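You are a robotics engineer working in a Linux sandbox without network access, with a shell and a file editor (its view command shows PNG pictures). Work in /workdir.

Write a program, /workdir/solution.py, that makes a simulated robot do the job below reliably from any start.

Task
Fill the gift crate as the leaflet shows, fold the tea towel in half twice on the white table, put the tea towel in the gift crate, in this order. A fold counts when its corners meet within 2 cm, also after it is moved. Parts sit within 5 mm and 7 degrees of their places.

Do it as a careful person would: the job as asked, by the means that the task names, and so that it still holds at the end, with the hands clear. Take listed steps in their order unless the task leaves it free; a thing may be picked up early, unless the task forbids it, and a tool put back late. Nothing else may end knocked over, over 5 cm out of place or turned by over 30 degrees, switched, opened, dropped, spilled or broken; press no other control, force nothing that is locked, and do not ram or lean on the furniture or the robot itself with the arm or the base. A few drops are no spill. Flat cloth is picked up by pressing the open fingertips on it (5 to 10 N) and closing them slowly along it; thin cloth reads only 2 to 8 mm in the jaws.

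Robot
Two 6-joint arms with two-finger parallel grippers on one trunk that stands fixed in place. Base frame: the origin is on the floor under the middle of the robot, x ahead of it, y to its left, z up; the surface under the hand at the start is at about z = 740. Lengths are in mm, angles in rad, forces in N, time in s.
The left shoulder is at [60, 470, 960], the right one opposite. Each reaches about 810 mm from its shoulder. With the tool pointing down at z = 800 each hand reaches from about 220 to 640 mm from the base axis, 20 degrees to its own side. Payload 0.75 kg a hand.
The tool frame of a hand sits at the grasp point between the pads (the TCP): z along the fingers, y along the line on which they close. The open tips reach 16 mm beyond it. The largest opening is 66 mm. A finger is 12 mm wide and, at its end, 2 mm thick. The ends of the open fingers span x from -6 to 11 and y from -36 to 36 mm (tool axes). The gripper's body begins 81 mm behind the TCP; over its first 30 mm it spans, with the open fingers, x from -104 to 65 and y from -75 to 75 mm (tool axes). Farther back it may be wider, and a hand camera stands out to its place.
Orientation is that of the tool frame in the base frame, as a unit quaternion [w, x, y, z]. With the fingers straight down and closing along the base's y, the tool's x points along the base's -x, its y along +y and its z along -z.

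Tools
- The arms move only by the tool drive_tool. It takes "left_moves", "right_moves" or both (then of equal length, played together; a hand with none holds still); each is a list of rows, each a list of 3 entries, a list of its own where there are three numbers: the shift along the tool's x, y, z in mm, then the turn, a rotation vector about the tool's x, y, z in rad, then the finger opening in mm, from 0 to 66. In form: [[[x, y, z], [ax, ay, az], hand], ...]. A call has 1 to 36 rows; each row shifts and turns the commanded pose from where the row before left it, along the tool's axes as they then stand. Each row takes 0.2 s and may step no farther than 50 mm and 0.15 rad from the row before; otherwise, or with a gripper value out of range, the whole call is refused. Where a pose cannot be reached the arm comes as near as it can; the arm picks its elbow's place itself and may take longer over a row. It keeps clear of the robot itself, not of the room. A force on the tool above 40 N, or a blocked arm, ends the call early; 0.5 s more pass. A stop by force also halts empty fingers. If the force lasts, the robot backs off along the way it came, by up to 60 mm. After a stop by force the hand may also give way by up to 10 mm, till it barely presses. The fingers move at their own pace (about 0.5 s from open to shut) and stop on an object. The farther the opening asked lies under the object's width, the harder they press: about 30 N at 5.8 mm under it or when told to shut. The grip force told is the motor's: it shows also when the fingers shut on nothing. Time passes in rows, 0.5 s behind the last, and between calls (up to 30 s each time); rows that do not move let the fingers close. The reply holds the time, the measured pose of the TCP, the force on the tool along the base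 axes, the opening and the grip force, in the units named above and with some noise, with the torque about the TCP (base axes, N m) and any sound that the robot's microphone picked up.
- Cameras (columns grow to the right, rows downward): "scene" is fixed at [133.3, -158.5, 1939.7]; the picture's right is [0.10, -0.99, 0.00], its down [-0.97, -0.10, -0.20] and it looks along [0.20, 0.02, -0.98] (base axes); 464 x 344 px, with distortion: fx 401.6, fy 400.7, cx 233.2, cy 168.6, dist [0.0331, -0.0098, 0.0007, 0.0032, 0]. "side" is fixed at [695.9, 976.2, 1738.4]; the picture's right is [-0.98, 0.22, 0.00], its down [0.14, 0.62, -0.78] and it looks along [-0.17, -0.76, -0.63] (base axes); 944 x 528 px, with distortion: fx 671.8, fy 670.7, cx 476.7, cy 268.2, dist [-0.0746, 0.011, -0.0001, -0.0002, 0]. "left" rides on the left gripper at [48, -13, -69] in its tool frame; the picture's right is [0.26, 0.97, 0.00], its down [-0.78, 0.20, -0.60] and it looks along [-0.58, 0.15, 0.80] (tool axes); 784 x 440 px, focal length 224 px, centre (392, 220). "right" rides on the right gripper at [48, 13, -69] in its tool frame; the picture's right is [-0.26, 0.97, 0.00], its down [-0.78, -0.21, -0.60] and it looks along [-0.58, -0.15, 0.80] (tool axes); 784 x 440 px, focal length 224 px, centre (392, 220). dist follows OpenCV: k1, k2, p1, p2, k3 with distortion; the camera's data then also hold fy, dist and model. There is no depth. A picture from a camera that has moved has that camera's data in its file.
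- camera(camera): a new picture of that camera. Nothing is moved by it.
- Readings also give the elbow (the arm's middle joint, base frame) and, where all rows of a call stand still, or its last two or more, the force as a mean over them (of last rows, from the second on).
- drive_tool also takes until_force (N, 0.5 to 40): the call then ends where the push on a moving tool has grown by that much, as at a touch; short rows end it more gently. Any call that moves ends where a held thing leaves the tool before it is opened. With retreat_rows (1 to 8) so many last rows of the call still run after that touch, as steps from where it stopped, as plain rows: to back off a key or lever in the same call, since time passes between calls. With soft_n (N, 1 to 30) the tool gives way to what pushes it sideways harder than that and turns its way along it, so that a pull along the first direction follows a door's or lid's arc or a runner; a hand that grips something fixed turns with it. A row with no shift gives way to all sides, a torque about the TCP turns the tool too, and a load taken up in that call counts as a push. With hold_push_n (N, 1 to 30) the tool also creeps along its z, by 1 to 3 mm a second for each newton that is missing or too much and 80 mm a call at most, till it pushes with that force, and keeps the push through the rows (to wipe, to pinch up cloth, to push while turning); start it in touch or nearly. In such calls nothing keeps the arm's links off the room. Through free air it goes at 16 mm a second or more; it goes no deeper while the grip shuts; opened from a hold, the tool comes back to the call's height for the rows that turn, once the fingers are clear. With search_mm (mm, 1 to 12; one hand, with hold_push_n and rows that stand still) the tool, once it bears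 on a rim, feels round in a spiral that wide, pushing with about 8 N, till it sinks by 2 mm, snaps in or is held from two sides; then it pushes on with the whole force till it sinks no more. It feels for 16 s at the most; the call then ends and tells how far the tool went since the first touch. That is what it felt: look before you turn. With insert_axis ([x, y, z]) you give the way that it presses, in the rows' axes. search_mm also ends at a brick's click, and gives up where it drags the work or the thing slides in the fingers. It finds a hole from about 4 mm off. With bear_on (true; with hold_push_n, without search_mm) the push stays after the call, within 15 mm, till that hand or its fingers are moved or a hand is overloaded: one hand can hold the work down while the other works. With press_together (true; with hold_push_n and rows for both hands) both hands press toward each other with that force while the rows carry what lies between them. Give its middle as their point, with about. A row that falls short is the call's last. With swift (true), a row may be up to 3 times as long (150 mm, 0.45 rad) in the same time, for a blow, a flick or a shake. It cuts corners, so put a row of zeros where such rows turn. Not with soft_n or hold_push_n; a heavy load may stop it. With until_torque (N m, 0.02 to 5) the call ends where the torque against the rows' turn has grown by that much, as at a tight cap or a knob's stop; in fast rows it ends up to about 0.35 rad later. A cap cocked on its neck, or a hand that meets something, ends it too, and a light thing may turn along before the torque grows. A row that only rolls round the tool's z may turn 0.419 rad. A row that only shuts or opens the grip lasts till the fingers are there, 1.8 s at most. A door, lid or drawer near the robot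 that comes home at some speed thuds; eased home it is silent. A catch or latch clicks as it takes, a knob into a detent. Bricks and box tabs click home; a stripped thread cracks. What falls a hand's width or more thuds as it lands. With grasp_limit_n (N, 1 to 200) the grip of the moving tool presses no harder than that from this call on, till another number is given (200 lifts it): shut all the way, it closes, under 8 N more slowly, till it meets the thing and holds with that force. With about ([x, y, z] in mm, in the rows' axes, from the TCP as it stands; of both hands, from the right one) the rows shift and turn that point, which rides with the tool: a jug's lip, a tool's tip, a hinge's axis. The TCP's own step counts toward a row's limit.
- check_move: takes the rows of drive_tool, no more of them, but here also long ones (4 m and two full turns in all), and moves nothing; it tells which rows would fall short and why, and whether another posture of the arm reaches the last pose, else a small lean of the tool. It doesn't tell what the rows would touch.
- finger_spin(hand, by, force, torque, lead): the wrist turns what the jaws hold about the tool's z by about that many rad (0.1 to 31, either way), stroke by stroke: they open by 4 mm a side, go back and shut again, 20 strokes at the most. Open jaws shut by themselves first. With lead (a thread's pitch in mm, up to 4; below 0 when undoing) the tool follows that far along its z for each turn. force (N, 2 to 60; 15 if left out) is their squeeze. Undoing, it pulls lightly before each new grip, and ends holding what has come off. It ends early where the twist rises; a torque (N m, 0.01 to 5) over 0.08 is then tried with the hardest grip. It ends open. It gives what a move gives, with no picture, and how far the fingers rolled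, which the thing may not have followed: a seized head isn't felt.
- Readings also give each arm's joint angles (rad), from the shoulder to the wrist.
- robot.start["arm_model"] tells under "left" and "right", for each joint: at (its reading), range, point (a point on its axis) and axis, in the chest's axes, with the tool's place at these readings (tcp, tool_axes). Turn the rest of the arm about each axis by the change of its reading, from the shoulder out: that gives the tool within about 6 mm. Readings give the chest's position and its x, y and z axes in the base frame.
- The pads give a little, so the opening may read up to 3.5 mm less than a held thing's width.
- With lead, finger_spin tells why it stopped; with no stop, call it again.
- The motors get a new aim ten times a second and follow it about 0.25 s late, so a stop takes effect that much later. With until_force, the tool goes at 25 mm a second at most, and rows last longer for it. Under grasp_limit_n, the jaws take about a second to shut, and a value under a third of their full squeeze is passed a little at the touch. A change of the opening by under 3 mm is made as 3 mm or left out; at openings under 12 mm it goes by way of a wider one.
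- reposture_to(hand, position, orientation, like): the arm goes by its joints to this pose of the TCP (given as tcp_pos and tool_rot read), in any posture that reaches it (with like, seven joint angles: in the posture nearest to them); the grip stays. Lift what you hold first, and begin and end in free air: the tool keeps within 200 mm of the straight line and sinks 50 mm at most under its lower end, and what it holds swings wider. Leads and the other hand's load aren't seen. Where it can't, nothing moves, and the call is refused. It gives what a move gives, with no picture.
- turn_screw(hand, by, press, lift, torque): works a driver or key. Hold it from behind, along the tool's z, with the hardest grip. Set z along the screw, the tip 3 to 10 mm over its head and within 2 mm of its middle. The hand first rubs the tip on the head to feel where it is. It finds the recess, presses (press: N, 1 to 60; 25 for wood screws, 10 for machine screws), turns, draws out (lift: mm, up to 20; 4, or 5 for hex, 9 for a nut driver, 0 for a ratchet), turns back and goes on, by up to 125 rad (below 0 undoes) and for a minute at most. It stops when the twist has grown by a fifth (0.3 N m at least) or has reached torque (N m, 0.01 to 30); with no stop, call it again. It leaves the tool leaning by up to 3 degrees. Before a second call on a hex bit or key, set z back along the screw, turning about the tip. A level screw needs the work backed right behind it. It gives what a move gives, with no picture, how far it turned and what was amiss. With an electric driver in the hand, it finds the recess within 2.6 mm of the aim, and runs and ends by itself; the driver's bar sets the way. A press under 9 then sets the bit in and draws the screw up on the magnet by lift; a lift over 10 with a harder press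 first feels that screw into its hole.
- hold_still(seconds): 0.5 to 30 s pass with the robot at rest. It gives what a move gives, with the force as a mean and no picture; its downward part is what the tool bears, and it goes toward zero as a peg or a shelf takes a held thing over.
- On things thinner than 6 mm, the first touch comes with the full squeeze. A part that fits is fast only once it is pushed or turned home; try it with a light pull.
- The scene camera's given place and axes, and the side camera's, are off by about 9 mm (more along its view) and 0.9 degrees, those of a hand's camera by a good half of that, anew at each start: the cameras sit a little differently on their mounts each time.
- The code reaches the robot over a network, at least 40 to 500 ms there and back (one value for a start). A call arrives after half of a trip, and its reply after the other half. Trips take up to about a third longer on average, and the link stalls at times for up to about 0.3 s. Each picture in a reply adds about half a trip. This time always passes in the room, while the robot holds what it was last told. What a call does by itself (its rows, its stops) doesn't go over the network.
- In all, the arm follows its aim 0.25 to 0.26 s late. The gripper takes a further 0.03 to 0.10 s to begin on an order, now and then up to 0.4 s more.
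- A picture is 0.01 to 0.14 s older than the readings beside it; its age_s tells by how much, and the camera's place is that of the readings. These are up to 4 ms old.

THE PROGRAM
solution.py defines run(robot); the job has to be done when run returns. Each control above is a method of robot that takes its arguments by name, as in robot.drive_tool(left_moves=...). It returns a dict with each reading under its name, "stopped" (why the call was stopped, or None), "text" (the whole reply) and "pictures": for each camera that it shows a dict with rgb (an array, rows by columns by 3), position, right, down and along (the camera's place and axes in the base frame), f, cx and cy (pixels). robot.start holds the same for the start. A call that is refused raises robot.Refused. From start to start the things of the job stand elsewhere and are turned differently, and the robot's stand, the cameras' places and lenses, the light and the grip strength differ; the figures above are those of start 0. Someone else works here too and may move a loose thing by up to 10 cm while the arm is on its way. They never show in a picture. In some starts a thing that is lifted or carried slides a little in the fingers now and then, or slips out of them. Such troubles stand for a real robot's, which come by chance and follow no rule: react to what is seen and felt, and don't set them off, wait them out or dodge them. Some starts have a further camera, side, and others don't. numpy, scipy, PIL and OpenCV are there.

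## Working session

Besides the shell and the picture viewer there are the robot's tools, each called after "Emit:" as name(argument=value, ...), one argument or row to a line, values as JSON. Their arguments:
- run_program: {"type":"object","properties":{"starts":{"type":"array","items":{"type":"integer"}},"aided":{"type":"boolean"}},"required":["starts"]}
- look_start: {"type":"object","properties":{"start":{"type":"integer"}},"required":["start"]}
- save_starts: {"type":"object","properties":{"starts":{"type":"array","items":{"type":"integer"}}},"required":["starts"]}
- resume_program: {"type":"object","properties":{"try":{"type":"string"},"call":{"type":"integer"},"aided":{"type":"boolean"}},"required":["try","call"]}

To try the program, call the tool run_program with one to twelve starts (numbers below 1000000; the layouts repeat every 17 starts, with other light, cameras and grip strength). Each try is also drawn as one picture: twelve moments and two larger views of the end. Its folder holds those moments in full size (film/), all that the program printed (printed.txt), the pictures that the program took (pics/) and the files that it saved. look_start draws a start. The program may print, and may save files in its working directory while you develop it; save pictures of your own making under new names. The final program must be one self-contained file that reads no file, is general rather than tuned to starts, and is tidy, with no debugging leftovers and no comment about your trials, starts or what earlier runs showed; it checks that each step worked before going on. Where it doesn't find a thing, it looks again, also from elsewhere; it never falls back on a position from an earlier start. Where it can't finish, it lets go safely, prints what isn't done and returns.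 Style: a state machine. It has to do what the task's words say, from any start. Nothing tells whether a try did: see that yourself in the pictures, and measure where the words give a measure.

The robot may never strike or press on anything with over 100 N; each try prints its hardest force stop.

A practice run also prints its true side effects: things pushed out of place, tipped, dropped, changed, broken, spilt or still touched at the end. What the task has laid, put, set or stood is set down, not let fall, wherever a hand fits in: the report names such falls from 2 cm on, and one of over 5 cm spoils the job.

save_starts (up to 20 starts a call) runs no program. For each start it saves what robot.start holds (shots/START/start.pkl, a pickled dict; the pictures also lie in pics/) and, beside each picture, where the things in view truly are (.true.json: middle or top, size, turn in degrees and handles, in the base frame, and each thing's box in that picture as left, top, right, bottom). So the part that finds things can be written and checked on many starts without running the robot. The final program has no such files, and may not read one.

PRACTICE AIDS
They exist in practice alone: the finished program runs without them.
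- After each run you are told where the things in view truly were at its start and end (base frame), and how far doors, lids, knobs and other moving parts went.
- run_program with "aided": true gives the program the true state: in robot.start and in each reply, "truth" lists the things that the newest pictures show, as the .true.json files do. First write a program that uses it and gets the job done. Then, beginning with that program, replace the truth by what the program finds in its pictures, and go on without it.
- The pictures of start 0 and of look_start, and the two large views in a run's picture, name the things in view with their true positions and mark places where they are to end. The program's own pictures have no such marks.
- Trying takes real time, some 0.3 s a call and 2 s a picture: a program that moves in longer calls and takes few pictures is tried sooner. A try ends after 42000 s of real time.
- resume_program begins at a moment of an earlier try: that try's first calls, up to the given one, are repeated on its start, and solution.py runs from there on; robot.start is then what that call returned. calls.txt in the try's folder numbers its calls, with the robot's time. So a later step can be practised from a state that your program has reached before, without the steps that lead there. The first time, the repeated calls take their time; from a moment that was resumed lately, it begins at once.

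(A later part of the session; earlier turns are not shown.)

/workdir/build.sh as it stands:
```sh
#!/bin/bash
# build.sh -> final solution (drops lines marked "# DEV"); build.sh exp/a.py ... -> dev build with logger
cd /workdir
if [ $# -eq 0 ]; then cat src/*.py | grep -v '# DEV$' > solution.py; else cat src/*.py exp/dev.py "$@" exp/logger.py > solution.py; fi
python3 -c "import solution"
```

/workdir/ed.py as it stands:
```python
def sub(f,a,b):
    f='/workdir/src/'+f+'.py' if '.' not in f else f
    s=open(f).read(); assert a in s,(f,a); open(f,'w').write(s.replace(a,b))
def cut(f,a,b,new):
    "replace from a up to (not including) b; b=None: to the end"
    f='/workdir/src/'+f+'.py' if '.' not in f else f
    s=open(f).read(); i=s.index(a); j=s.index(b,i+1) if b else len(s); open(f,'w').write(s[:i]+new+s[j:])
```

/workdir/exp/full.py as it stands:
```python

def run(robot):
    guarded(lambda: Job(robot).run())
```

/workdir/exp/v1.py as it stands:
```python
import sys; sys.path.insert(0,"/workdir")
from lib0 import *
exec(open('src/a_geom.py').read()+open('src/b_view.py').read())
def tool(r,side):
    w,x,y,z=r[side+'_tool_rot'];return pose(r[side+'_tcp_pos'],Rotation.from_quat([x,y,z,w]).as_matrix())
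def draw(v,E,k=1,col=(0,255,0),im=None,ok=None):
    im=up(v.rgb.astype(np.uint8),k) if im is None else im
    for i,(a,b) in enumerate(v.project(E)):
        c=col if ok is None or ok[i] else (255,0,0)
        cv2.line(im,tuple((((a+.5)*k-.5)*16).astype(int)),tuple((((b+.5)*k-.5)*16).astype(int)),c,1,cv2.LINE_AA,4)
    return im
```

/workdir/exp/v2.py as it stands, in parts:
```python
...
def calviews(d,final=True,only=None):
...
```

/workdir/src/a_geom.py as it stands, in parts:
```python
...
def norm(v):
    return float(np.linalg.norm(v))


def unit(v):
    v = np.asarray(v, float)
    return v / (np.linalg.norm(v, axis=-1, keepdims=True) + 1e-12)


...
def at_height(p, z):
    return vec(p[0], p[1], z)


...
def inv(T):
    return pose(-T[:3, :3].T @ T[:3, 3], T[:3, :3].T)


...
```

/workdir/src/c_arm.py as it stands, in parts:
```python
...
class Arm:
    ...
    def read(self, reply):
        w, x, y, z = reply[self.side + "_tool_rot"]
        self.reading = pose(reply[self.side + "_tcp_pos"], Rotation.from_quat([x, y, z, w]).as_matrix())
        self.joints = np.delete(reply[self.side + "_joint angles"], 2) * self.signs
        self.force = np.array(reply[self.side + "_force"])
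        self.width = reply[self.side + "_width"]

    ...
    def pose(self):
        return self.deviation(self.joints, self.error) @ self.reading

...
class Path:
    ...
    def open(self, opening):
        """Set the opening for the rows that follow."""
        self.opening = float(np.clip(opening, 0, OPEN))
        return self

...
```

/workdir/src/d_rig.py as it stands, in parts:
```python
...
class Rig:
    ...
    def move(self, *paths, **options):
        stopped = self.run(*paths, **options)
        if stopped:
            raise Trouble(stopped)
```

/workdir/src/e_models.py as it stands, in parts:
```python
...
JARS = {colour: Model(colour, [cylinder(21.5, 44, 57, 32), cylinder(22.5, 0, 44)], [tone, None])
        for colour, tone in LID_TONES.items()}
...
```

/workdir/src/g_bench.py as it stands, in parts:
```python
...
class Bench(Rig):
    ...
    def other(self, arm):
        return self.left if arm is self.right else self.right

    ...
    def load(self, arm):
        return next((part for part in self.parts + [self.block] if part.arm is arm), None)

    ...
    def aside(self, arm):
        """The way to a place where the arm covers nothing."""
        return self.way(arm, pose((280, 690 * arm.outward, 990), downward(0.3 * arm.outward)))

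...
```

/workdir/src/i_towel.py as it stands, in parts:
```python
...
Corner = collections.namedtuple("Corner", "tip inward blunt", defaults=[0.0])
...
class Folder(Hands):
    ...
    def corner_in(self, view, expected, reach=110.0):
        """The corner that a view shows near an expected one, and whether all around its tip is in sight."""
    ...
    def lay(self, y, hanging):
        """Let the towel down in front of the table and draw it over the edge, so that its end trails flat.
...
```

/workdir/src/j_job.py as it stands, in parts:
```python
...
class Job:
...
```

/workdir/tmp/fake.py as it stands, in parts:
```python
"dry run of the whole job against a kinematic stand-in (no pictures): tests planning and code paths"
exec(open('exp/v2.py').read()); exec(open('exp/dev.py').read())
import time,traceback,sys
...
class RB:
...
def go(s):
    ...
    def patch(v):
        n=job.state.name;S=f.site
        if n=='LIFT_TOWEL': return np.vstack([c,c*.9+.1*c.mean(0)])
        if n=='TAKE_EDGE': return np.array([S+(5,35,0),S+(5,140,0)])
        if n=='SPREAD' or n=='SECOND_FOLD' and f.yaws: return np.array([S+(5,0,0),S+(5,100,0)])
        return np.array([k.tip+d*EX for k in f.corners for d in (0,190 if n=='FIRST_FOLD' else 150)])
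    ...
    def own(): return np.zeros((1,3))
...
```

```bash
cd /workdir && python3 - <<'E'
exec(open('exp/v2.py').read())
LAY=pickle.load(open('tmp/lay.pkl','rb'))
for s in range(17):
    l=LAY[s];th=load(s)[1]
    print(s,round(th['white table_top']['top'][0]-310),'C',l['C'][:2,3].round(),[tuple(int(x) for x in l[c+' jar'][:2,3]) for c in JARS],'towel',np.round(th['tea towel']['centre'][:2]))
E
(python3 tmp/fake.py 0 6 > tmp/o1.txt 2>&1 &  python3 tmp/fake.py 7 11 > tmp/o2.txt 2>&1; wait); cat tmp/o1.txt tmp/o2.txt | grep -v 'The crate is'; cat exp/p3.py | head -40; tail -2 runs/021_start*/printed.txt runs/018_start*/printed.txt | grep ended
```

```text
0 220 C [ 435. -477.] [(480, -222), (489, -75), (676, -356), (568, -186)] towel [377.  31.]
1 270 C [ 430. -234.] [(650, -194), (554, 75), (668, -302), (508, -42)] towel [451. 190.]
2 270 C [ 435. -332.] [(612, -161), (381, -137), (727, -328), (628, -305)] towel [454.  45.]
3 270 C [ 482. -356.] [(506, -117), (358, -37), (689, -253), (554, 69)] towel [418. 170.]
4 220 C [ 423. -270.] [(657, -268), (476, 32), (675, -358), (425, -54)] towel [384.  94.]
5 220 C [ 410. -189.] [(644, -204), (721, -287), (610, -401), (584, 21)] towel [422.  99.]
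6 270 C [ 618. -385.] [(390, -142), (606, 75), (626, -142), (513, -124)] towel [456. 157.]
7 270 C [ 444. -220.] [(719, -279), (432, -439), (667, -420), (631, -338)] towel [434.  32.]
8 220 C [ 439. -323.] [(585, -68), (735, -274), (658, -400), (446, -74)] towel [423. 112.]
9 220 C [ 429. -357.] [(498, -66), (475, 9), (684, -236), (348, -92)] towel [370.  48.]
10 220 C [ 416. -375.] [(467, -155), (671, -229), (675, -331), (493, -22)] towel [434.  98.]
11 270 C [ 416. -197.] [(614, -245), (710, -309), (606, -352), (626, 107)] towel [423. 128.]
12 220 C [ 420. -261.] [(669, -303), (493, -14), (608, -375), (667, -202)] towel [434.  88.]
13 220 C [ 393. -295.] [(538, -62), (479, 17), (713, -369), (739, -213)] towel [423.  82.]
14 270 C [ 438. -345.] [(656, -224), (421, -142), (650, -388), (541, -85)] towel [447.  62.]
15 220 C [ 460. -175.] [(474, -396), (582, 73), (675, -240), (740, -330)] towel [382. 111.]
16 220 C [ 399. -280.] [(678, -324), (488, -91), (634, -453), (558, 30)] towel [389.  57.]
   site [260.  30. 740.] 0.0 48.0
0 DONE sim 486 cpu 44
   set aside [418. -20. 740.]
   site [310. 100. 740.] 144.0 66.0
6 DONE sim 511 cpu 30
   HIT HAND_OVER -15 dipper
   HIT HAND_OVER -16 dipper
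   site [310. 140. 740.] 66.0 0.0
   block to [718. 328. 740.]
   block to [461. 216. 740.]
7 DONE sim 519 cpu 37
   set aside [418.   4. 740.]
   HIT HAND_OVER -14 spoon
   HIT HAND_OVER -15 spoon
   site [310. 130. 740.] 42.0 51.0
11 DONE sim 496 cpu 43

import os
def trial(job, arm, kind, axis):
    b, f = job.bench, job.folder
    C = own(); order = np.argsort(-C[:, 1] * arm.outward); pair = C[order[:2]]; rest = C[order[2:]].mean(0)
    u = unit(at_height(rest - pair.mean(0), 0)); v = np.cross(UP, u); v = v if v[0] < 0 else -v
    tip = at_height((pair @ u).max() * u + (pair @ v).max() * v, TABLE) - job.offset
    d, e = (u, v) if axis == 0 else (v, u)
    name, opening, along, across, press = kind
    if name == 'wedge':
        offers = []
        for turn, side in itertools.product((0, -.3, .3, -.6, .6), (-1, 1)):
            R = downward(heading(u) + turn + side * math.pi / 2, 0.85, heading(u) + turn); low = R[:, 1] * np.sign(-R[2, 1])
            T = pose(tip - 14 * u + across * v - R @ vec(4, 0, 17) - low * (opening / 2 + 2), R)
            offers.append((arm.strain(T) + 8 * turn ** 2, T))
        T, = f.choose(offers); low = T[:3, 1] * np.sign(-T[2, 1])
    else:
        T, = f.choose(f.pinch_poses(arm, tip + along * d + across * e, [heading(d)]))
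    b.go(arm, shifted(T, 55 * UP), opening); b.move(Path(arm).line(shifted(T, 14 * UP), 20))
    path = Path(arm).correct().line(T, 5); back = unit(at_height(arm.shoulder - T[:3, 3], 0))
    if name == 'wedge':
        f.play(path.by(press * (0.57 * back - UP), 3).by((14 + along) * u, 4)); b.look(arm)
        f.play(Path(arm).open(0).by(low * opening / 2 * .5).wait(1))
    elif name == 'push':
        f.play(path); path = Path(arm).wait(4)
        for w in [*np.arange(opening - 5, 13, -5), 0]: path.open(w).wait(1)
        st = b.run(path, hold_push_n=press); b.align_soft = True; z = tips(arm)[2]
    else:
        path.by(press * (0.57 * back - UP), 5)
        for w in [*np.linspace(opening, 14, max(2, round((opening - 10) / 5)))[1:], 0]: path.open(w).by(-0.1 * UP)
        f.play(path)
    w0, F, at = arm.width, arm.force[2], (tips(arm) - apply(T, NIP)).round()
    f.play(Path(arm).by((38 + press) * UP, 10)); b.look(arm)
    dbg('TRIAL', arm.side, kind, axis, 'lean', round(math.acos(-T[2, 2]) / DEG), 'gap', norm(pair[0] - pair[1]), w0, F, at, 'width', arm.width, 'z', np.sort(own()[order[:2], 2]) - 740)
    f.play(Path(arm).line(pose(at_height(arm.goal[:3, 3], T[2, 3] + 9), T[:3, :3]), 8))
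    f.yaws[arm] = 0; f.release(arm)
    if name == 'push': b.align(arm)
KINDS = [('pinch', 30, 24, 21, 7), ('pinch', 30, 24, 21, 18), ('pinch', 60, 39, 21, 7), ('pinch', 60, 39, 21, 18),
         ('push', 60, 39, 21, 8), ('pinch', 60, 16, 21, 10), ('wedge', 30, 28, 25, 5), ('pinch', 18, 21, 21, 18)]
def run(robot):tail: option used in invalid context -- 2
```

```bash
cd /workdir && cat src/b_view.py
```

```text
# --------------------------------------------------------------------------
# Pictures, and fitting the edges of a model to them
# --------------------------------------------------------------------------

TABLE = 740.0
# Direction (degrees) in the plane of log red and log blue over green, its tolerance, and full strength.
HUES = {"red": (2, 13, 0.7), "purple": (66, 18, 0.5), "yellow": (-83, 11, 0.6), "green": (-148, 25, 0.4),
        "wood": (-50, 24, 0.24)}


def camera_pose(picture):
    axes = np.column_stack([picture["right"], picture["down"], picture["along"]])
    return pose(picture["position"], Rotation.from_matrix(axes).as_matrix())


def sample(image, pixels, outside=0):
    """Bilinear lookup of an image at an array of pixel places."""
    flat = np.clip(np.nan_to_num(pixels), -1e4, 1e4).astype(np.float32).reshape(-1, 2)
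    padded = np.pad(flat, ((0, 512 - len(flat) % 512), (0, 0))).reshape(-1, 512, 2)
    values = cv2.remap(image, padded, None, cv2.INTER_LINEAR, borderValue=(outside,) * 4)
    values = values.reshape((-1,) + image.shape[2:])[:len(flat)]
    return values.reshape(np.shape(pixels)[:-1] + image.shape[2:])


class View:
    """A picture with its camera. `hidden` marks what the robot itself covers."""

    def __init__(self, picture, T=None, tints=None):
        self.tints = [] if tints is None else tints  # how white has looked in this camera's pictures
        self.rgb = np.asarray(picture["rgb"], np.float32)
        self.T = camera_pose(picture) if T is None else T
        self.focal = vec(picture["f"], picture.get("fy", picture["f"]))
        self.centre = vec(picture["cx"], picture["cy"]) - 0.5
        self.dist = np.asarray(picture.get("dist", np.zeros(5)), float)
        self.hidden = np.zeros(self.rgb.shape[:2], np.uint8)

    @property
    def eye(self):
        return self.T[:3, 3]

    def project(self, points):
        c = (np.asarray(points, float) - self.eye) @ self.T[:3, :3]
        u = np.clip(c[..., :2] / np.maximum(c[..., 2:], 1e-3), -30, 30)
        if self.dist.any():
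            k1, k2, p1, p2, k3 = self.dist
            x, y = u[..., :1], u[..., 1:]
            r = np.minimum(x * x + y * y, 1.5)
            skew = np.concatenate([2 * p1 * x * y + p2 * (r + 2 * x * x),
                                   p1 * (r + 2 * y * y) + 2 * p2 * x * y], -1)
            u = u * (1 + r * (k1 + r * (k2 + r * k3))) + skew
        return u * self.focal + self.centre

    def rays(self, pixels):
        u = (np.asarray(pixels, float) - self.centre) / self.focal
        if self.dist.any():
            u = cv2.undistortPoints(u.reshape(-1, 1, 2), np.eye(3), self.dist).reshape(u.shape)
        return unit(np.concatenate([u, np.ones_like(u[..., :1])], -1) @ self.T[:3, :3].T)

    def on_plane(self, pixels, point, normal=UP):
        d = self.rays(pixels)
        return self.eye + d * (((point - self.eye) @ normal) / (d @ normal))[..., None]

    def on_level(self, pixels, z):
        return self.on_plane(pixels, z * UP)

    def shows(self, points):
        return sample(self.hidden, self.project(points), outside=255) == 0

    def cover(self, parts, margin=0):
        """A mask of the pixels that convex parts take up."""
        mask = np.zeros_like(self.hidden)
        for part in parts:
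            depth = (part - self.eye) @ self.T[:3, 2] - 8
            front, back = depth > 0, depth <= 0
            share = depth[front, None] / (depth[front, None] - depth[back])
            cuts = part[front, None] + share[..., None] * (part[back] - part[front, None])
            if front.any():
                pixels = self.project(np.vstack([part[front], cuts.reshape(-1, 3)]))
                hull = cv2.convexHull(np.round(pixels).astype(np.int32))
                cv2.fillConvexPoly(mask, hull, 255)
                cv2.polylines(mask, [hull], True, 255, 2 * margin + 1)
        return mask

    def shades(self):
        """Log colours, counted from the white of the table."""
        spots = floor_plan((260, -250), (620, 400), 6, TABLE).reshape(-1, 3)
        colours = sample(self.rgb, self.project(spots[self.shows(spots)]))
        if len(colours) < 500:
            colours = self.rgb[self.hidden == 0][::20]
        palest = colours.min(1)
        white = np.median(colours[palest >= np.percentile(palest, 65)], 0)
        self.tints.append(np.log((white + 1) / (white[1] + 1)))
        usual = np.median(self.tints, 0)
        white = (white[1] + 1) * np.exp(np.clip(self.tints[-1], usual - 0.05, usual + 0.05))
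        return np.log(cv2.GaussianBlur(self.rgb, (0, 0), 0.6) / white + np.float32(0.04))

    def likeness(self, colour, where=...):
        """For each pixel, from 0 to 1, how much it has one of the HUES."""
        (hue, width, strength), shades = HUES[colour], self.shades[where]
        red, blue = (shades[..., i] - shades[..., 1] for i in (0, 2))
        off = abs(wrap(np.arctan2(blue, red) - hue * DEG)) / DEG
        return ramp(off, 1.6 * width, width) * ramp(np.hypot(red, blue), 0.4 * strength, strength)

    def read(self, image, points):
        """The values of an image of this view at points, not a number where they are out of sight."""
        return sample(np.where(self.hidden, np.nan, image).astype(np.float32), self.project(points), np.nan)


def floor_plan(low, high, cell, z):
    """A level grid of points; the first index runs along x."""
    x, y = np.meshgrid(np.arange(low[0], high[0], cell), np.arange(low[1], high[1], cell), indexing="ij")
    return np.stack([x, y, np.full(x.shape, z)], -1).astype(float)


def behind_boxes(eye, points, boxes):
    """Which points are covered, seen from the eye, by axis-parallel boxes (low, high corner)."""
    boxes = np.asarray(boxes, float)
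    d = (eye - points)[:, None] + 1e-9
    t0 = (boxes[:, 0] + 0.15 - points[:, None]) / d
    t1 = (boxes[:, 1] - 0.15 - points[:, None]) / d
    enter, leave = np.minimum(t0, t1).max(-1), np.maximum(t0, t1).min(-1)
    return ((enter < leave) & (leave > 0) & (enter < 1)).any(1)


def arc(centre, radius, count, first=0.0, last=2 * math.pi):
    """Short edges along a level circle, anticlockwise."""
    angles = np.linspace(first, last, count + 1)
    radius = radius * (1 + (angles[1] - angles[0]) ** 2 / 11)
    p = np.asarray(centre, float) + radius * np.array([toward(a) for a in angles])
    return np.stack([p[:-1], p[1:]], 1)


# How the colour left of an edge differs from that on its right.
ANY = vec(0, 0, 0)
LIGHTER = vec(0.4, 0.4, 0.2)
DARKER = -LIGHTER
WARMER = vec(1.2, 0.3, -1.5)


class EdgeFit:
    """Finds the parameters that lay a model's edges onto those in a picture.

    `edges(x)` gives the edges (n, 2, 3) for parameters x, and `spread` is how far x may
    lie from zero. The result is `x`, its information matrix `info`, and the `share` of
    the `count` edges in sight that lie on an edge of the picture.
    """

    def __init__(self, view, edges, tones, spread, contrast=0.03):
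        self.view, self.edges, self.contrast = view, edges, contrast
        self.spread = np.asarray(spread, float)
        self.x = np.zeros(len(spread))
        self.tones = np.broadcast_to(tones, (len(edges(self.x)), 3))
        self.info = np.zeros((len(spread),) * 2)
        self.share, self.count, self.score = 0.0, 0, 0.0
        self.random = np.random.default_rng(0)
        for scale in (1.0, 0.3):
            if not self.measure(scale):
                return
            self.search(scale)
        for _ in range(2):
            if not self.measure(0.0):
                return
            self.refine()

    def measure(self, scale):
        """Edge strength across each edge in sight, and how the edge moves with x."""
        view, edges = self.view, self.edges(self.x)
        ends = view.project(edges)
        along = ends[:, 1] - ends[:, 0]
        use = view.shows(edges).all(1) & view.shows(edges.mean(1)) & (np.hypot(*along.T) > 0.7)
        self.used, self.count = use, int(use.sum())
        if self.count < 5:
            self.share = 0.0
            return False
        ends, along = ends[use], along[use]
        left = unit(along[:, ::-1] * (1, -1))
        moved = [view.project(self.edges(self.x + d)[use]).mean(1) for d in np.diag(self.spread * 1e-3)]
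        self.slope = ((np.array(moved) - ends.mean(1)) * left).sum(-1).T / 1e-3
        self.reach = int(np.clip(3 * scale * np.linalg.norm(self.slope, axis=1).max(), 0, 70)) + 7
        spots = ends[:, :1] + np.linspace(0.1, 0.9, 7)[:, None] * along[:, None]
        offsets = np.arange(-self.reach, self.reach + 0.1, 0.5)
        spots = spots[:, :, None] + offsets[:, None] * left[:, None, None]
        colours = sample(view.rgb, spots).mean(1)
        covered = ndimage.maximum_filter1d(sample(view.hidden, spots, outside=255).max(1), 7) > 0
        level = ndimage.uniform_filter1d(colours.mean(-1), 41, mode="nearest") + 20
        change = 2 * ndimage.gaussian_filter1d(colours, 1.5, axis=1, order=1) / level[..., None]
        tones = self.tones[use]
        signed = np.einsum("ikc,ic->ik", change, tones)
        either = np.hypot(change @ LIGHTER, change @ WARMER)
        self.strength = np.where(tones.any(1)[:, None], np.maximum(signed, 0), either) * ~covered
        self.covered = covered
        return True

    def search(self, scale):
        """Annealed random search for the best overall match."""
        merit = self.strength ** 2 / (self.strength ** 2 + (2 * self.contrast) ** 2)
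        merit = (merit - 0.7 * ndimage.uniform_filter1d(merit, 25, mode="nearest")) * ~self.covered
        here = self.x / self.spread
        stiffness = self.slope.T @ self.slope / self.count
        rows = np.arange(self.count) * merit.shape[1]
        tries = self.random.normal(size=(4000, len(here))) * scale * 1.2
        tries[0] = 0
        for blur in (4.0, 2.5, 1.6, 1.0, 0.6):
            blur = min(blur, self.reach / 8)
            field = ndimage.gaussian_filter1d(ndimage.maximum_filter1d(merit, 2 * int(blur) + 1), 1.5 * blur)
            jitter = np.linalg.cholesky(np.linalg.inv(stiffness / (0.5 * blur) ** 2 + np.eye(len(here)) * 9))
            for _ in range(2):
                index = np.clip(2 * (tries @ self.slope.T + self.reach) + 0.5, 0, merit.shape[1] - 1)
                score = field.ravel()[index.astype(int) + rows].mean(1) - 0.003 * ((here + tries) ** 2).sum(1)
                best = tries[np.argsort(-score)[:100]]
                offspring = np.repeat(best, 10, 0)
                tries = np.vstack([best, offspring + self.random.normal(size=offspring.shape) @ jitter.T])
        self.x = (here + best[0]) * self.spread

    def refine(self):
        """Robust least squares on the nearest strong edge."""
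        s, rows = self.strength, np.arange(self.count)
        offsets = np.arange(s.shape[1]) / 2 - self.reach
        peaks = (s >= np.roll(s, 1, 1)) & (s > np.roll(s, -1, 1))
        k = np.clip((s * peaks * np.exp(-offsets ** 2 / 8)).argmax(1), 1, s.shape[1] - 2)
        before, top, after = s[rows, k - 1], s[rows, k], s[rows, k + 1]
        found = offsets[k] + np.clip(0.25 * (after - before) / (2 * top - before - after + 1e-9), -0.3, 0.3)
        trust = top ** 2 / (top ** 2 + self.contrast ** 2)
        # Blur lets a thing seem to swell or shrink, which is one more unknown.
        slope, here = np.c_[self.slope, np.full(self.count, 0.3)], np.r_[self.x / self.spread, 0]
        step = np.zeros(len(here))
        for width in (2.0, 1.2, 0.8, 0.6):
            weight = trust / (1 + ((found - slope @ step) / width) ** 2) ** 2 / 0.5 ** 2
            info = (slope.T * weight) @ slope
            step = np.linalg.solve(info + np.eye(len(here)), slope.T @ (weight * found) - here)
        self.x = (here + step)[:-1] * self.spread
        info = info - np.outer(info[-1], info[-1]) / (info[-1, -1] + 1)
        self.info = info[:-1, :-1] / np.outer(self.spread, self.spread)
        self.miss = found - slope @ step
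        self.matched = (abs(self.miss) < 1.0) & (top > 0.6 * self.contrast)
        self.share = float(self.matched.mean())
        self.score = float((trust * np.exp(-self.miss ** 2)).mean())
```

```bash
cd /workdir && (python3 tmp/fake.py -v 7 > tmp/o1.txt 2>&1 &  python3 tmp/fake.py -v 11 > tmp/o2.txt 2>&1; wait); grep -B22 -A6 'HIT HAND' tmp/o1.txt | cut -c1-160 | head -70; grep -h ended runs/021_start*/printed.txt runs/018_start*/printed.txt
```

```text
     closed 4 [-0. -0.  0. -0.  0. -0.]
   == PLACE
   place spoon 0.7513458536634054
      off [-0.  0.  0.  0. -0. -0.]
      off [ 0.  0. -0.  0.  0. -0.]
     sink 0 0 [-0. -0. 26. -0.  0. -0.] [0.  0.4 0.7]
     sink 0 0 [ 0. -0. 21. -0.  0. -0.] [0.  0.4 0.7]
     sink 0 0 [-0. -0.  7. -0. -0. -0.] [0.  0.4 0.7]
     sink 0 0 [ 0.  -0.  -2.5 -0.  -0.  -0. ] [0.  0.4 0.7]
   == CHECK_PART
   == NEXT_PART
   == PICK
   pick dipper left [ 6. -0. 53.]/90/w7
      off [ 0.  0.  0.  0.  0. -0.]
      off [-0. -0.  0.  0. -0. -0.]
     closed 7 [-0.  0. -0.  0.  0.  0.]
   == CARRY
   == HAND_OVER
   hand over [ 3. -0. 81.]/25/w19 4.01676157600032 [360. -50. 880.] 0.0 1.5707963267948966
     hit left 8 11 -9 [415. -15. 925.] [10]
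     hit left 9 11 -15 [369. -41. 933.] [10]
     hit left 10 11 -15 [350. -50. 936.] [10]
   HIT HAND_OVER -15 dipper
     hit right 0 9 -16 [ 305. -119.  923.] [10]
     hit right 1 9 -15 [ 312. -118.  938.] [10]
     hit right 2 9 -13 [ 318. -116.  953.] [10]
     hit right 3 9 -7 [ 324. -111.  968.] [10]
   HIT HAND_OVER -16 dipper
      off [ 0. -0.  0. -0. -0. -0.]
      off [ 0. -0.  0.  0. -0. -0.]
     closed 19 [ 0. -0. -0. -0.  0. -0.]
   == PLACE
   place dipper 0.5095744795354282
     route right [4, 2]
ended 22:09:20 real 148 cpu 10 sim 42.6
ended 22:19:59 real 787 cpu 15 sim 134.0
ended 22:19:57 real 785 cpu 15 sim 124.2
ended 22:21:27 real 875 cpu 14 sim 132.7
ended 22:46:56 real 2406 cpu 22 sim 365.4
ended 22:19:05 real 735 cpu 14 sim 123.7
ended 20:12:00 real 811 cpu 14 sim 211.7
ended 20:10:52 real 740 cpu 17 sim 186.3
ended 20:16:13 real 1061 cpu 14 sim 235.9
ended 20:02:00 real 160 cpu 9 sim 50.1
ended 21:00:13 real 3656 cpu 43 sim 574.4
ended 20:16:39 real 1089 cpu 24 sim 269.6
ended 20:08:15 real 584 cpu 14 sim 142.8
ended 20:50:11 real 3101 cpu 42 sim 485.0
```

```bash
cd /workdir && python3 - <<'E'
from ed import sub
sub('g_bench','''    def squeeze(self''','''    def make_way(self, arm, T, reach):
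        if norm(arm.pose[:3, 3] - T[:3, 3]) < reach:
            self.move(self.aside(arm))

    def squeeze(self''')
sub('h_fill','''        if norm(bench.other(arm).pose[:3, 3] - T[:3, 3]) < 450:
            bench.move(bench.aside(bench.other(arm)))
''','''        bench.make_way(bench.other(arm), T, 450)
''')
sub('h_fill','''        bench.go(giver, T @ inv(part.in_hand))
''','''        bench.make_way(taker, T, 250)
        bench.go(giver, T @ inv(part.in_hand))
''')
E
cat > tmp/smoke.py <<'E'
exec(open('exp/v2.py').read()); exec(open('exp/dev.py').read())
def dbg(*a): print(*a)
class RB:
    def camera(s,camera): pass
LOG=r=RB();r.start,th=load(0);job=Job(r);b=job.bench;f=job.folder
V=calviews('021_start74')
sc=[n for n,v in V.items() if v.cam=='scene'];print(sc)
for n in sc[-3:]:
    v=V[n];r.truth=v.truth;C=own();print(n,C.round(),len(f.patch(v)))
    for c in C:
        if c[2]<750: f.corner_in(v,Corner(at_height(c,740),unit(at_height(C.mean(0)-c,0))))
E
python3 tmp/smoke.py; (python3 tmp/fake.py 7 1 > tmp/o1.txt 2>&1 &  python3 tmp/fake.py 11 5 > tmp/o2.txt 2>&1; wait); cat tmp/o1.txt tmp/o2.txt | grep -v 'The crate is'; ./build.sh exp/full.py
```

```text
[4, 6, 27, 114, 116, 129, 147, 151]
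129 [[ 576.  -34. 1154.]
 [ 616.  232. 1150.]
 [ 603.  233.  782.]
 [ 586.  -51.  799.]] 6432
147 [[ 529.  -72.  766.]
 [ 603.  211.  760.]
 [ 562.  222. 1163.]
 [ 579.  -31. 1131.]] 4817
151 [[525. -79. 741.]
 [572. 213. 741.]
 [298. 221. 895.]
 [298. -38. 862.]] 6810
  corner None True [539. -64.] 131 25 true [-14. -15.   1.]
  corner None True [567. 209.] -135 14 true [5. 4. 1.]
   site [310. 140. 740.] 66.0 0.0
   block to [718. 328. 740.]
   block to [461. 216. 740.]
7 DONE sim 522 cpu 29
   site [310. 100. 740.] 45.79301256742124 51.0
1 DONE sim 478 cpu 28
   set aside [418.   4. 740.]
   site [310. 130. 740.] 42.0 51.0
11 DONE sim 499 cpu 34
   site [260. 170. 740.] 60.0 0.0
   block to [646. 364. 740.]
   block to [413. 340. 740.]
5 DONE sim 516 cpu 29
```

Emit:
run_program(
  starts=[102,103,104,105,106,107,108,109,110,111,113,117],
  aided=true,
)

```text
start 102: the program ran to its end; ended at 824 s after 454 calls; force stops 0; side effects: none; picture: runs/022_start102/film.png
truly, at the start (base frame, mm): gift crate middle [435.0, -477.0, 760.0], turned 89.0 degrees; crate divider middle [405.0, 265.0, 767.0], turned -156.0 degrees; rhubarb sauce jar middle [480.0, -222.0, 768.0], turned 139.0 degrees; chia jam jar middle [489.0, -75.0, 768.0], turned 174.0 degrees; maple syrup jar middle [676.0, -356.0, 768.0], turned -68.0 degrees; chutney jar middle [568.0, -186.0, 768.0], turned 53.0 degrees; jam spoon middle [516.0, 164.0, 804.0], turned -68.0 degrees; syrup dipper middle [537.0, 112.0, 800.0], turned -68.0 degrees; tea towel middle [377.0, 31.0, 761.0], its own corners [[489.0, 39.0, 741.0], [388.0, 41.0, 741.0], [265.0, -34.0, 741.0], [336.0, 56.0, 791.0]], 18% lying open; white table top [530.0, -100.0, 740.0], turned 90.0 degrees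; gift crate top [465.0, -477.0, 746.0], turned -91.0 degrees; slotted block middle [405.0, 265.0, 749.0], turned -66.0 degrees
truly, at the end (base frame, mm): gift crate middle [434.0, -483.0, 760.0], turned 90.0 degrees; crate divider middle [366.0, -484.0, 767.0], turned 90.0 degrees; rhubarb sauce jar middle [334.0, -550.0, 774.0], turned 112.0 degrees; chia jam jar middle [333.0, -496.0, 774.0], turned -5.0 degrees; maple syrup jar middle [335.0, -441.0, 774.0], turned 143.0 degrees; chutney jar middle [335.0, -385.0, 774.0], turned -21.0 degrees; jam spoon middle [347.0, -590.0, 798.0], turned 90.0 degrees; syrup dipper middle [318.0, -590.0, 795.0], turned -138.0 degrees; tea towel middle [467.0, -494.0, 759.0], its own corners [[552.0, -458.0, 751.0], [556.0, -485.0, 776.0], [558.0, -447.0, 781.0], [552.0, -456.0, 750.0]], 21% lying open; white table top [530.0, -100.0, 740.0], turned 90.0 degrees; gift crate top [464.0, -483.0, 746.0], turned -90.0 degrees
truly, parts that move: door lever turns from 0 (shut) to 40 (open) degrees: -0 at the start, -0 to -0 on the way, -0 at the end; light switch rocker turns from -7 (shut) to 7 (open) degrees: 7 at the start, 7 to 7 on the way, 7 at the end
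began 00:27:29
The crate is filled, and the folded towel lies in it.
ended 01:43:32 real 4563 cpu 212 sim 823.9

start 103: the program ran to its end; ended at 488 s after 328 calls; force stops 0; side effects: none; picture: runs/022_start103/film.png
truly, at the start (base frame, mm): gift crate middle [430.0, -234.0, 760.0], turned -93.0 degrees; crate divider middle [413.0, 341.0, 767.0], turned 147.0 degrees; rhubarb sauce jar middle [650.0, -194.0, 768.0], turned 50.0 degrees; chia jam jar middle [554.0, 75.0, 768.0], turned -130.0 degrees; maple syrup jar middle [668.0, -302.0, 768.0], turned 9.0 degrees; chutney jar middle [508.0, -42.0, 768.0], turned -11.0 degrees; jam spoon middle [599.0, 354.0, 804.0], turned -104.0 degrees; syrup dipper middle [586.0, 300.0, 800.0], turned -104.0 degrees; tea towel middle [451.0, 190.0, 760.0], its own corners [[561.0, 199.0, 741.0], [486.0, 246.0, 741.0], [322.0, 133.0, 741.0], [404.0, 228.0, 762.0]], 18% lying open; white table top [580.0, 50.0, 740.0], turned 90.0 degrees; gift crate top [400.0, -233.0, 746.0], turned 87.0 degrees; slotted block middle [413.0, 341.0, 749.0], turned -123.0 degrees; spoon holder middle [592.0, 327.0, 760.0], turned -104.0 degrees
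truly, at the end (base frame, mm): gift crate middle [432.0, -229.0, 760.0], turned -92.0 degrees; crate divider middle [500.0, -231.0, 767.0], turned -92.0 degrees; rhubarb sauce jar middle [533.0, -164.0, 774.0], turned 19.0 degrees; chia jam jar middle [622.0, -52.0, 763.0], turned -93.0 degrees; maple syrup jar middle [668.0, -302.0, 768.0], turned 9.0 degrees; chutney jar middle [508.0, -42.0, 768.0], turned -11.0 degrees; jam spoon middle [599.0, 354.0, 804.0], turned -104.0 degrees; syrup dipper middle [586.0, 300.0, 800.0], turned -104.0 degrees; tea towel middle [451.0, 190.0, 760.0], its own corners [[561.0, 199.0, 741.0], [486.0, 246.0, 741.0], [322.0, 133.0, 741.0], [404.0, 228.0, 762.0]], 18% lying open; white table top [580.0, 50.0, 740.0], turned 90.0 degrees; gift crate top [402.0, -228.0, 746.0], turned 88.0 degrees; slotted block middle [412.0, 341.0, 749.0], turned -123.0 degrees
truly, parts that move: light switch rocker turns from -7 (shut) to 7 (open) degrees: 7 at the start, 7 to 7 on the way, 7 at the end
began 00:28:07
Stopped, because in step FIND_PART it is nowhere to be seen. Not done: the purple jar is not in its place; the yellow jar is not in its place; the green jar is not in its place; the spoon is not in its place; the dipper is not in its place; the towel is not folded and in the crate.
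ended 01:12:24 real 2658 cpu 178 sim 488.1

start 104: the program ran to its end; ended at 913 s after 457 calls; force stops 0; side effects: none; picture: runs/022_start104/film.png
truly, at the start (base frame, mm): gift crate middle [435.0, -332.0, 760.0], turned -92.0 degrees; crate divider middle [410.0, 299.0, 767.0], turned 166.0 degrees; rhubarb sauce jar middle [612.0, -161.0, 768.0], turned -90.0 degrees; chia jam jar middle [381.0, -137.0, 768.0], turned 86.0 degrees; maple syrup jar middle [727.0, -328.0, 768.0], turned -139.0 degrees; chutney jar middle [628.0, -305.0, 768.0], turned 34.0 degrees; jam spoon middle [595.0, 250.0, 804.0], turned -78.0 degrees; syrup dipper middle [607.0, 195.0, 800.0], turned -78.0 degrees; tea towel middle [454.0, 45.0, 759.0], its own corners [[575.0, 42.0, 741.0], [488.0, 91.0, 741.0], [310.0, -2.0, 742.0], [419.0, 27.0, 758.0]], 20% lying open; white table top [580.0, -50.0, 740.0], turned 90.0 degrees; gift crate top [405.0, -331.0, 746.0], turned 88.0 degrees; slotted block middle [410.0, 299.0, 749.0], turned -104.0 degrees; spoon holder middle [601.0, 222.0, 760.0], turned -78.0 degrees
truly, at the end (base frame, mm): gift crate middle [435.0, -341.0, 760.0], turned -93.0 degrees; crate divider middle [503.0, -345.0, 767.0], turned 87.0 degrees; rhubarb sauce jar middle [535.0, -278.0, 774.0], turned -122.0 degrees; chia jam jar middle [536.0, -332.0, 774.0], turned 115.0 degrees; maple syrup jar middle [532.0, -388.0, 774.0], turned -97.0 degrees; chutney jar middle [531.0, -443.0, 774.0], turned -29.0 degrees; jam spoon middle [526.0, -237.0, 798.0], turned -95.0 degrees; syrup dipper middle [553.0, -238.0, 795.0], turned -92.0 degrees; tea towel middle [416.0, 0.0, 761.0], its own corners [[538.0, -3.0, 741.0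], [478.0, -37.0, 741.0], [409.0, -11.0, 779.0], [374.0, 87.0, 742.0]], 20% lying open; white table top [580.0, -50.0, 740.0], turned 90.0 degrees; gift crate top [405.0, -340.0, 746.0], turned 87.0 degrees
truly, parts that move: light switch rocker turns from -7 (shut) to 7 (open) degrees: 7 at the start, 7 to 7 on the way, 7 at the end
began 00:27:29
Stopped, because in step TAKE_DIAGONAL the fingers do not catch it. Not done: the towel is not folded and in the crate.
ended 01:42:45 real 4516 cpu 162 sim 913.3

start 105: the program ran to its end; ended at 715 s after 377 calls; force stops 0; side effects: none; picture: runs/022_start105/film.png
truly, at the start (base frame, mm): gift crate middle [483.0, -356.0, 760.0], turned -179.0 degrees; crate divider middle [405.0, 380.0, 767.0], turned -158.0 degrees; rhubarb sauce jar middle [506.0, -117.0, 768.0], turned 51.0 degrees; chia jam jar middle [358.0, -37.0, 768.0], turned -4.0 degrees; maple syrup jar middle [689.0, -253.0, 768.0], turned -65.0 degrees; chutney jar middle [554.0, 70.0, 768.0], turned 144.0 degrees; jam spoon middle [692.0, 427.0, 804.0], turned -64.0 degrees; syrup dipper middle [717.0, 376.0, 800.0], turned -64.0 degrees; tea towel middle [418.0, 170.0, 759.0], its own corners [[531.0, 177.0, 741.0], [452.0, 222.0, 741.0], [290.0, 107.0, 741.0], [380.0, 194.0, 776.0]], 19% lying open; white table top [580.0, 50.0, 740.0], turned 90.0 degrees; gift crate top [482.0, -325.0, 746.0], turned 1.0 degrees; slotted block middle [405.0, 380.0, 749.0], turned -68.0 degrees
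truly, at the end (base frame, mm): gift crate middle [489.0, -356.0, 760.0], turned -178.0 degrees; crate divider middle [491.0, -424.0, 767.0], turned 2.0 degrees; rhubarb sauce jar middle [560.0, -454.0, 774.0], turned 100.0 degrees; chia jam jar middle [506.0, -455.0, 774.0], turned -106.0 degrees; maple syrup jar middle [450.0, -458.0, 774.0], turned -18.0 degrees; chutney jar middle [394.0, -460.0, 774.0], turned 174.0 degrees; jam spoon middle [602.0, -438.0, 798.0], turned -178.0 degrees; syrup dipper middle [602.0, -467.0, 795.0], turned -108.0 degrees; tea towel middle [442.0, 91.0, 754.0], its own corners [[354.0, 51.0, 747.0], [405.0, 39.0, 741.0], [472.0, 86.0, 741.0], [459.0, 113.0, 741.0]], 25% lying open; white table top [580.0, 50.0, 740.0], turned 90.0 degrees; gift crate top [488.0, -326.0, 746.0], turned 2.0 degrees; slotted block middle [405.0, 380.0, 749.0], turned -68.0 degrees
truly, parts that move: door lever turns from 0 (shut) to 40 (open) degrees: -0 at the start, -0 to -0 on the way, -0 at the end; light switch rocker turns from -7 (shut) to 7 (open) degrees: 7 at the start, 7 to 7 on the way, 7 at the end
began 00:28:02
Stopped, because in step TAKE_DIAGONAL the fingers do not catch it. Not done: the towel is not folded and in the crate.
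ended 01:30:11 real 3730 cpu 174 sim 715.2

start 106: the program ran to its end; ended at 662 s after 395 calls; force stops 0; side effects: none; picture: runs/022_start106/film.png
truly, at the start (base frame, mm): gift crate middle [423.0, -270.0, 760.0], turned 93.0 degrees; crate divider middle [379.0, 354.0, 767.0], turned -173.0 degrees; rhubarb sauce jar middle [657.0, -268.0, 768.0], turned 170.0 degrees; chia jam jar middle [476.0, 32.0, 768.0], turned 152.0 degrees; maple syrup jar middle [675.0, -358.0, 768.0], turned -171.0 degrees; chutney jar middle [425.0, -54.0, 768.0], turned -148.0 degrees; jam spoon middle [593.0, 372.0, 804.0], turned -85.0 degrees; syrup dipper middle [598.0, 316.0, 800.0], turned -85.0 degrees; tea towel middle [384.0, 94.0, 760.0], its own corners [[495.0, 97.0, 741.0], [427.0, 143.0, 741.0], [238.0, 52.0, 741.0], [362.0, 95.0, 777.0]], 20% lying open; white table top [530.0, 0.0, 740.0], turned 90.0 degrees; gift crate top [453.0, -268.0, 746.0], turned -87.0 degrees; slotted block middle [379.0, 354.0, 749.0], turned -83.0 degrees
truly, at the end (base frame, mm): gift crate middle [424.0, -259.0, 760.0], turned 92.0 degrees; crate divider middle [356.0, -260.0, 767.0], turned 92.0 degrees; rhubarb sauce jar middle [327.0, -329.0, 774.0], turned -22.0 degrees; chia jam jar middle [322.0, -273.0, 774.0], turned 91.0 degrees; maple syrup jar middle [322.0, -219.0, 774.0], turned 147.0 degrees; chutney jar middle [322.0, -163.0, 774.0], turned -56.0 degrees; jam spoon middle [341.0, -369.0, 798.0], turned -91.0 degrees; syrup dipper middle [310.0, -369.0, 795.0], turned 120.0 degrees; tea towel middle [352.0, 80.0, 756.0], its own corners [[230.0, 47.0, 744.0], [410.0, 33.0, 741.0], [273.0, 158.0, 741.0], [459.0, 141.0, 752.0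]], 22% lying open; white table top [530.0, 0.0, 740.0], turned 90.0 degrees; gift crate top [454.0, -258.0, 746.0], turned -88.0 degrees; slotted block middle [379.0, 354.0, 749.0], turned -83.0 degrees
truly, parts that move: door lever turns from 0 (shut) to 40 (open) degrees: -0 at the start, -0 to -0 on the way, -0 at the end
began 00:28:08
Stopped, because in step TAKE_EDGE it is out of reach. Not done: the towel is not folded and in the crate.
ended 01:28:21 real 3612 cpu 199 sim 661.9

start 107: the program ran to its end; ended at 460 s after 224 calls; force stops 1, the hardest at 48 N; side effects: none; picture: runs/022_start107/film.png
truly, at the start (base frame, mm): gift crate middle [410.0, -189.0, 760.0], turned -174.0 degrees; crate divider middle [413.0, 340.0, 767.0], turned 162.0 degrees; rhubarb sauce jar middle [644.0, -204.0, 768.0], turned -77.0 degrees; chia jam jar middle [721.0, -287.0, 768.0], turned 22.0 degrees; maple syrup jar middle [610.0, -400.0, 768.0], turned -83.0 degrees; chutney jar middle [584.0, 22.0, 768.0], turned -155.0 degrees; jam spoon middle [602.0, 280.0, 804.0], turned -116.0 degrees; syrup dipper middle [578.0, 229.0, 800.0], turned -116.0 degrees; tea towel middle [422.0, 99.0, 762.0], its own corners [[524.0, 104.0, 741.0], [450.0, 150.0, 741.0], [302.0, 38.0, 741.0], [391.0, 142.0, 779.0]], 17% lying open; white table top [530.0, 0.0, 740.0], turned 90.0 degrees; gift crate top [407.0, -159.0, 746.0], turned 6.0 degrees; slotted block middle [413.0, 340.0, 749.0], turned -108.0 degrees
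truly, at the end (base frame, mm): gift crate middle [435.0, -321.0, 764.0], turned 90.0 degrees; crate divider middle [367.0, -322.0, 771.0], turned -90.0 degrees; rhubarb sauce jar middle [644.0, -204.0, 768.0], turned -77.0 degrees; chia jam jar middle [721.0, -287.0, 768.0], turned 22.0 degrees; maple syrup jar middle [610.0, -400.0, 768.0], turned -83.0 degrees; chutney jar middle [584.0, 22.0, 768.0], turned -155.0 degrees; jam spoon middle [602.0, 280.0, 804.0], turned -116.0 degrees; syrup dipper middle [578.0, 229.0, 800.0], turned -116.0 degrees; tea towel middle [429.0, 96.0, 761.0], its own corners [[534.0, 108.0, 741.0], [448.0, 150.0, 741.0], [299.0, 37.0, 741.0], [388.0, 128.0, 779.0]], 17% lying open; white table top [530.0, 0.0, 740.0], turned 90.0 degrees; gift crate top [465.0, -320.0, 750.0], turned -90.0 degrees; slotted block middle [413.0, 340.0, 749.0], turned -108.0 degrees
truly, parts that move: door lever turns from 0 (shut) to 40 (open) degrees: -0 at the start, -0 to -0 on the way, -0 at the end
began 00:27:28
Stopped, because in step PICK it is not in the fingers. Not done: the divider is not in its place; the red jar is not in its place; the purple jar is not in its place; the yellow jar is not in its place; the green jar is not in its place; the spoon is not in its place; the dipper is not in its place; the towel is not folded and in the crate.
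ended 01:12:48 real 2721 cpu 180 sim 459.7

start 108: the simulator could not run this start; take another

start 109: the simulator could not run this start; take another

start 110: the program ran to its end; ended at 793 s after 539 calls; force stops 0; side effects: none; picture: runs/022_start110/film.png
truly, at the start (base frame, mm): gift crate middle [439.0, -323.0, 760.0], turned -102.0 degrees; crate divider middle [429.0, 268.0, 767.0], turned -168.0 degrees; rhubarb sauce jar middle [585.0, -68.0, 768.0], turned -98.0 degrees; chia jam jar middle [735.0, -274.0, 768.0], turned -9.0 degrees; maple syrup jar middle [658.0, -400.0, 768.0], turned -178.0 degrees; chutney jar middle [446.0, -74.0, 768.0], turned 105.0 degrees; jam spoon middle [613.0, 380.0, 804.0], turned -100.0 degrees; syrup dipper middle [603.0, 325.0, 800.0], turned -100.0 degrees; tea towel middle [423.0, 112.0, 761.0], its own corners [[527.0, 140.0, 741.0], [464.0, 181.0, 741.0], [304.0, 34.0, 741.0], [395.0, 124.0, 776.0]], 19% lying open; white table top [530.0, 0.0, 740.0], turned 90.0 degrees; gift crate top [410.0, -317.0, 746.0], turned 78.0 degrees; slotted block middle [429.0, 268.0, 749.0], turned -78.0 degrees
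truly, at the end (base frame, mm): gift crate middle [440.0, -320.0, 760.0], turned -102.0 degrees; crate divider middle [506.0, -334.0, 767.0], turned 78.0 degrees; rhubarb sauce jar middle [550.0, -275.0, 774.0], turned -128.0 degrees; chia jam jar middle [542.0, -330.0, 774.0], turned 96.0 degrees; maple syrup jar middle [529.0, -380.0, 774.0], turned -143.0 degrees; chutney jar middle [517.0, -436.0, 774.0], turned 4.0 degrees; jam spoon middle [547.0, -232.0, 798.0], turned -102.0 degrees; syrup dipper middle [574.0, -239.0, 795.0], turned -148.0 degrees; tea towel middle [370.0, -26.0, 753.0], its own corners [[347.0, 93.0, 746.0], [346.0, 66.0, 741.0], [331.0, -69.0, 748.0], [239.0, -56.0, 741.0]], 29% lying open; white table top [530.0, 0.0, 740.0], turned 90.0 degrees; gift crate top [411.0, -314.0, 746.0], turned 78.0 degrees
truly, parts that move: door lever turns from 0 (shut) to 40 (open) degrees: -0 at the start, -0 to -0 on the way, -0 at the end
began 00:27:29
Stopped, because in step SECOND_FOLD the fold is not even. Not done: the towel is not folded and in the crate.
ended 01:40:17 real 4369 cpu 210 sim 792.5

start 111: the program ran to its end; ended at 890 s after 473 calls; force stops 0; side effects: none; picture: runs/022_start111/film.png
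truly, at the start (base frame, mm): gift crate middle [429.0, -357.0, 760.0], turned 98.0 degrees; crate divider middle [433.0, 318.0, 767.0], turned 156.0 degrees; rhubarb sauce jar middle [498.0, -66.0, 768.0], turned 117.0 degrees; chia jam jar middle [475.0, 9.0, 768.0], turned 92.0 degrees; maple syrup jar middle [684.0, -236.0, 768.0], turned -93.0 degrees; chutney jar middle [348.0, -92.0, 768.0], turned 125.0 degrees; jam spoon middle [580.0, 388.0, 804.0], turned -90.0 degrees; syrup dipper middle [580.0, 332.0, 800.0], turned -90.0 degrees; tea towel middle [370.0, 48.0, 760.0], its own corners [[502.0, 65.0, 741.0], [397.0, 92.0, 741.0], [247.0, -15.0, 741.0], [314.0, 88.0, 755.0]], 20% lying open; white table top [530.0, 0.0, 740.0], turned 90.0 degrees; gift crate top [459.0, -352.0, 746.0], turned -82.0 degrees; slotted block middle [433.0, 318.0, 749.0], turned -114.0 degrees
truly, at the end (base frame, mm): gift crate middle [431.0, -345.0, 760.0], turned 97.0 degrees; crate divider middle [363.0, -352.0, 767.0], turned -83.0 degrees; rhubarb sauce jar middle [342.0, -424.0, 774.0], turned -117.0 degrees; chia jam jar middle [334.0, -369.0, 774.0], turned 7.0 degrees; maple syrup jar middle [326.0, -315.0, 774.0], turned -132.0 degrees; chutney jar middle [322.0, -261.0, 774.0], turned 27.0 degrees; jam spoon middle [358.0, -462.0, 798.0], turned 97.0 degrees; syrup dipper middle [329.0, -465.0, 795.0], turned 173.0 degrees; tea towel middle [508.0, -297.0, 770.0], its own corners [[494.0, -166.0, 745.0], [552.0, -207.0, 741.0], [554.0, -281.0, 800.0], [516.0, -274.0, 768.0]], 24% lying open; white table top [530.0, 0.0, 740.0], turned 90.0 degrees; gift crate top [461.0, -341.0, 746.0], turned -83.0 degrees
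truly, parts that move: door lever turns from 0 (shut) to 40 (open) degrees: -0 at the start, -0 to -0 on the way, -0 at the end; light switch rocker turns from -7 (shut) to 7 (open) degrees: 7 at the start, 7 to 7 on the way, 7 at the end
began 00:28:06
The crate is filled, and the folded towel lies in it.
ended 01:40:40 real 4354 cpu 168 sim 890.0

start 113: the simulator could not run this start; take another

start 117: the program ran to its end; ended at 565 s after 358 calls; force stops 0; side effects: none; picture: runs/022_start117/film.png
truly, at the start (base frame, mm): gift crate middle [460.0, -175.0, 760.0], turned 10.0 degrees; crate divider middle [419.0, 278.0, 767.0], turned -169.0 degrees; rhubarb sauce jar middle [474.0, -396.0, 768.0], turned 84.0 degrees; chia jam jar middle [583.0, 73.0, 768.0], turned 22.0 degrees; maple syrup jar middle [675.0, -241.0, 768.0], turned 95.0 degrees; chutney jar middle [740.0, -330.0, 768.0], turned 178.0 degrees; jam spoon middle [625.0, 389.0, 804.0], turned -74.0 degrees; syrup dipper middle [640.0, 335.0, 800.0], turned -74.0 degrees; tea towel middle [382.0, 110.0, 760.0], its own corners [[491.0, 130.0, 741.0], [413.0, 170.0, 741.0], [249.0, 55.0, 743.0], [339.0, 148.0, 767.0]], 20% lying open; white table top [530.0, 0.0, 740.0], turned 90.0 degrees; gift crate top [465.0, -205.0, 746.0], turned -170.0 degrees
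truly, at the end (base frame, mm): gift crate middle [461.0, -174.0, 760.0], turned 9.0 degrees; crate divider middle [450.0, -106.0, 767.0], turned 9.0 degrees; rhubarb sauce jar middle [378.0, -86.0, 774.0], turned 169.0 degrees; chia jam jar middle [432.0, -78.0, 774.0], turned 51.0 degrees; maple syrup jar middle [487.0, -70.0, 774.0], turned 77.0 degrees; chutney jar middle [539.0, -61.0, 774.0], turned -158.0 degrees; jam spoon middle [341.0, -106.0, 798.0], turned -171.0 degrees; syrup dipper middle [336.0, -80.0, 795.0], turned -91.0 degrees; tea towel middle [382.0, 110.0, 760.0], its own corners [[491.0, 130.0, 741.0], [413.0, 170.0, 741.0], [249.0, 55.0, 743.0], [339.0, 148.0, 767.0]], 20% lying open; white table top [530.0, 0.0, 740.0], turned 90.0 degrees; gift crate top [466.0, -204.0, 746.0], turned -171.0 degrees; slotted block middle [420.0, 277.0, 749.0], turned -78.0 degrees; spoon holder middle [631.0, 368.0, 760.0], turned -76.0 degrees; gift crate leaflet middle [739.0, 68.0, 873.0], turned -92.0 degrees
truly, parts that move: door lever turns from 0 (shut) to 40 (open) degrees: -0 at the start, -0 to -0 on the way, -0 at the end; light switch rocker turns from -7 (shut) to 7 (open) degrees: 7 at the start, 7 to 7 on the way, 7 at the end
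began 00:28:08
KeyError('block')
ended 01:17:08 real 2940 cpu 200 sim 564.5
```

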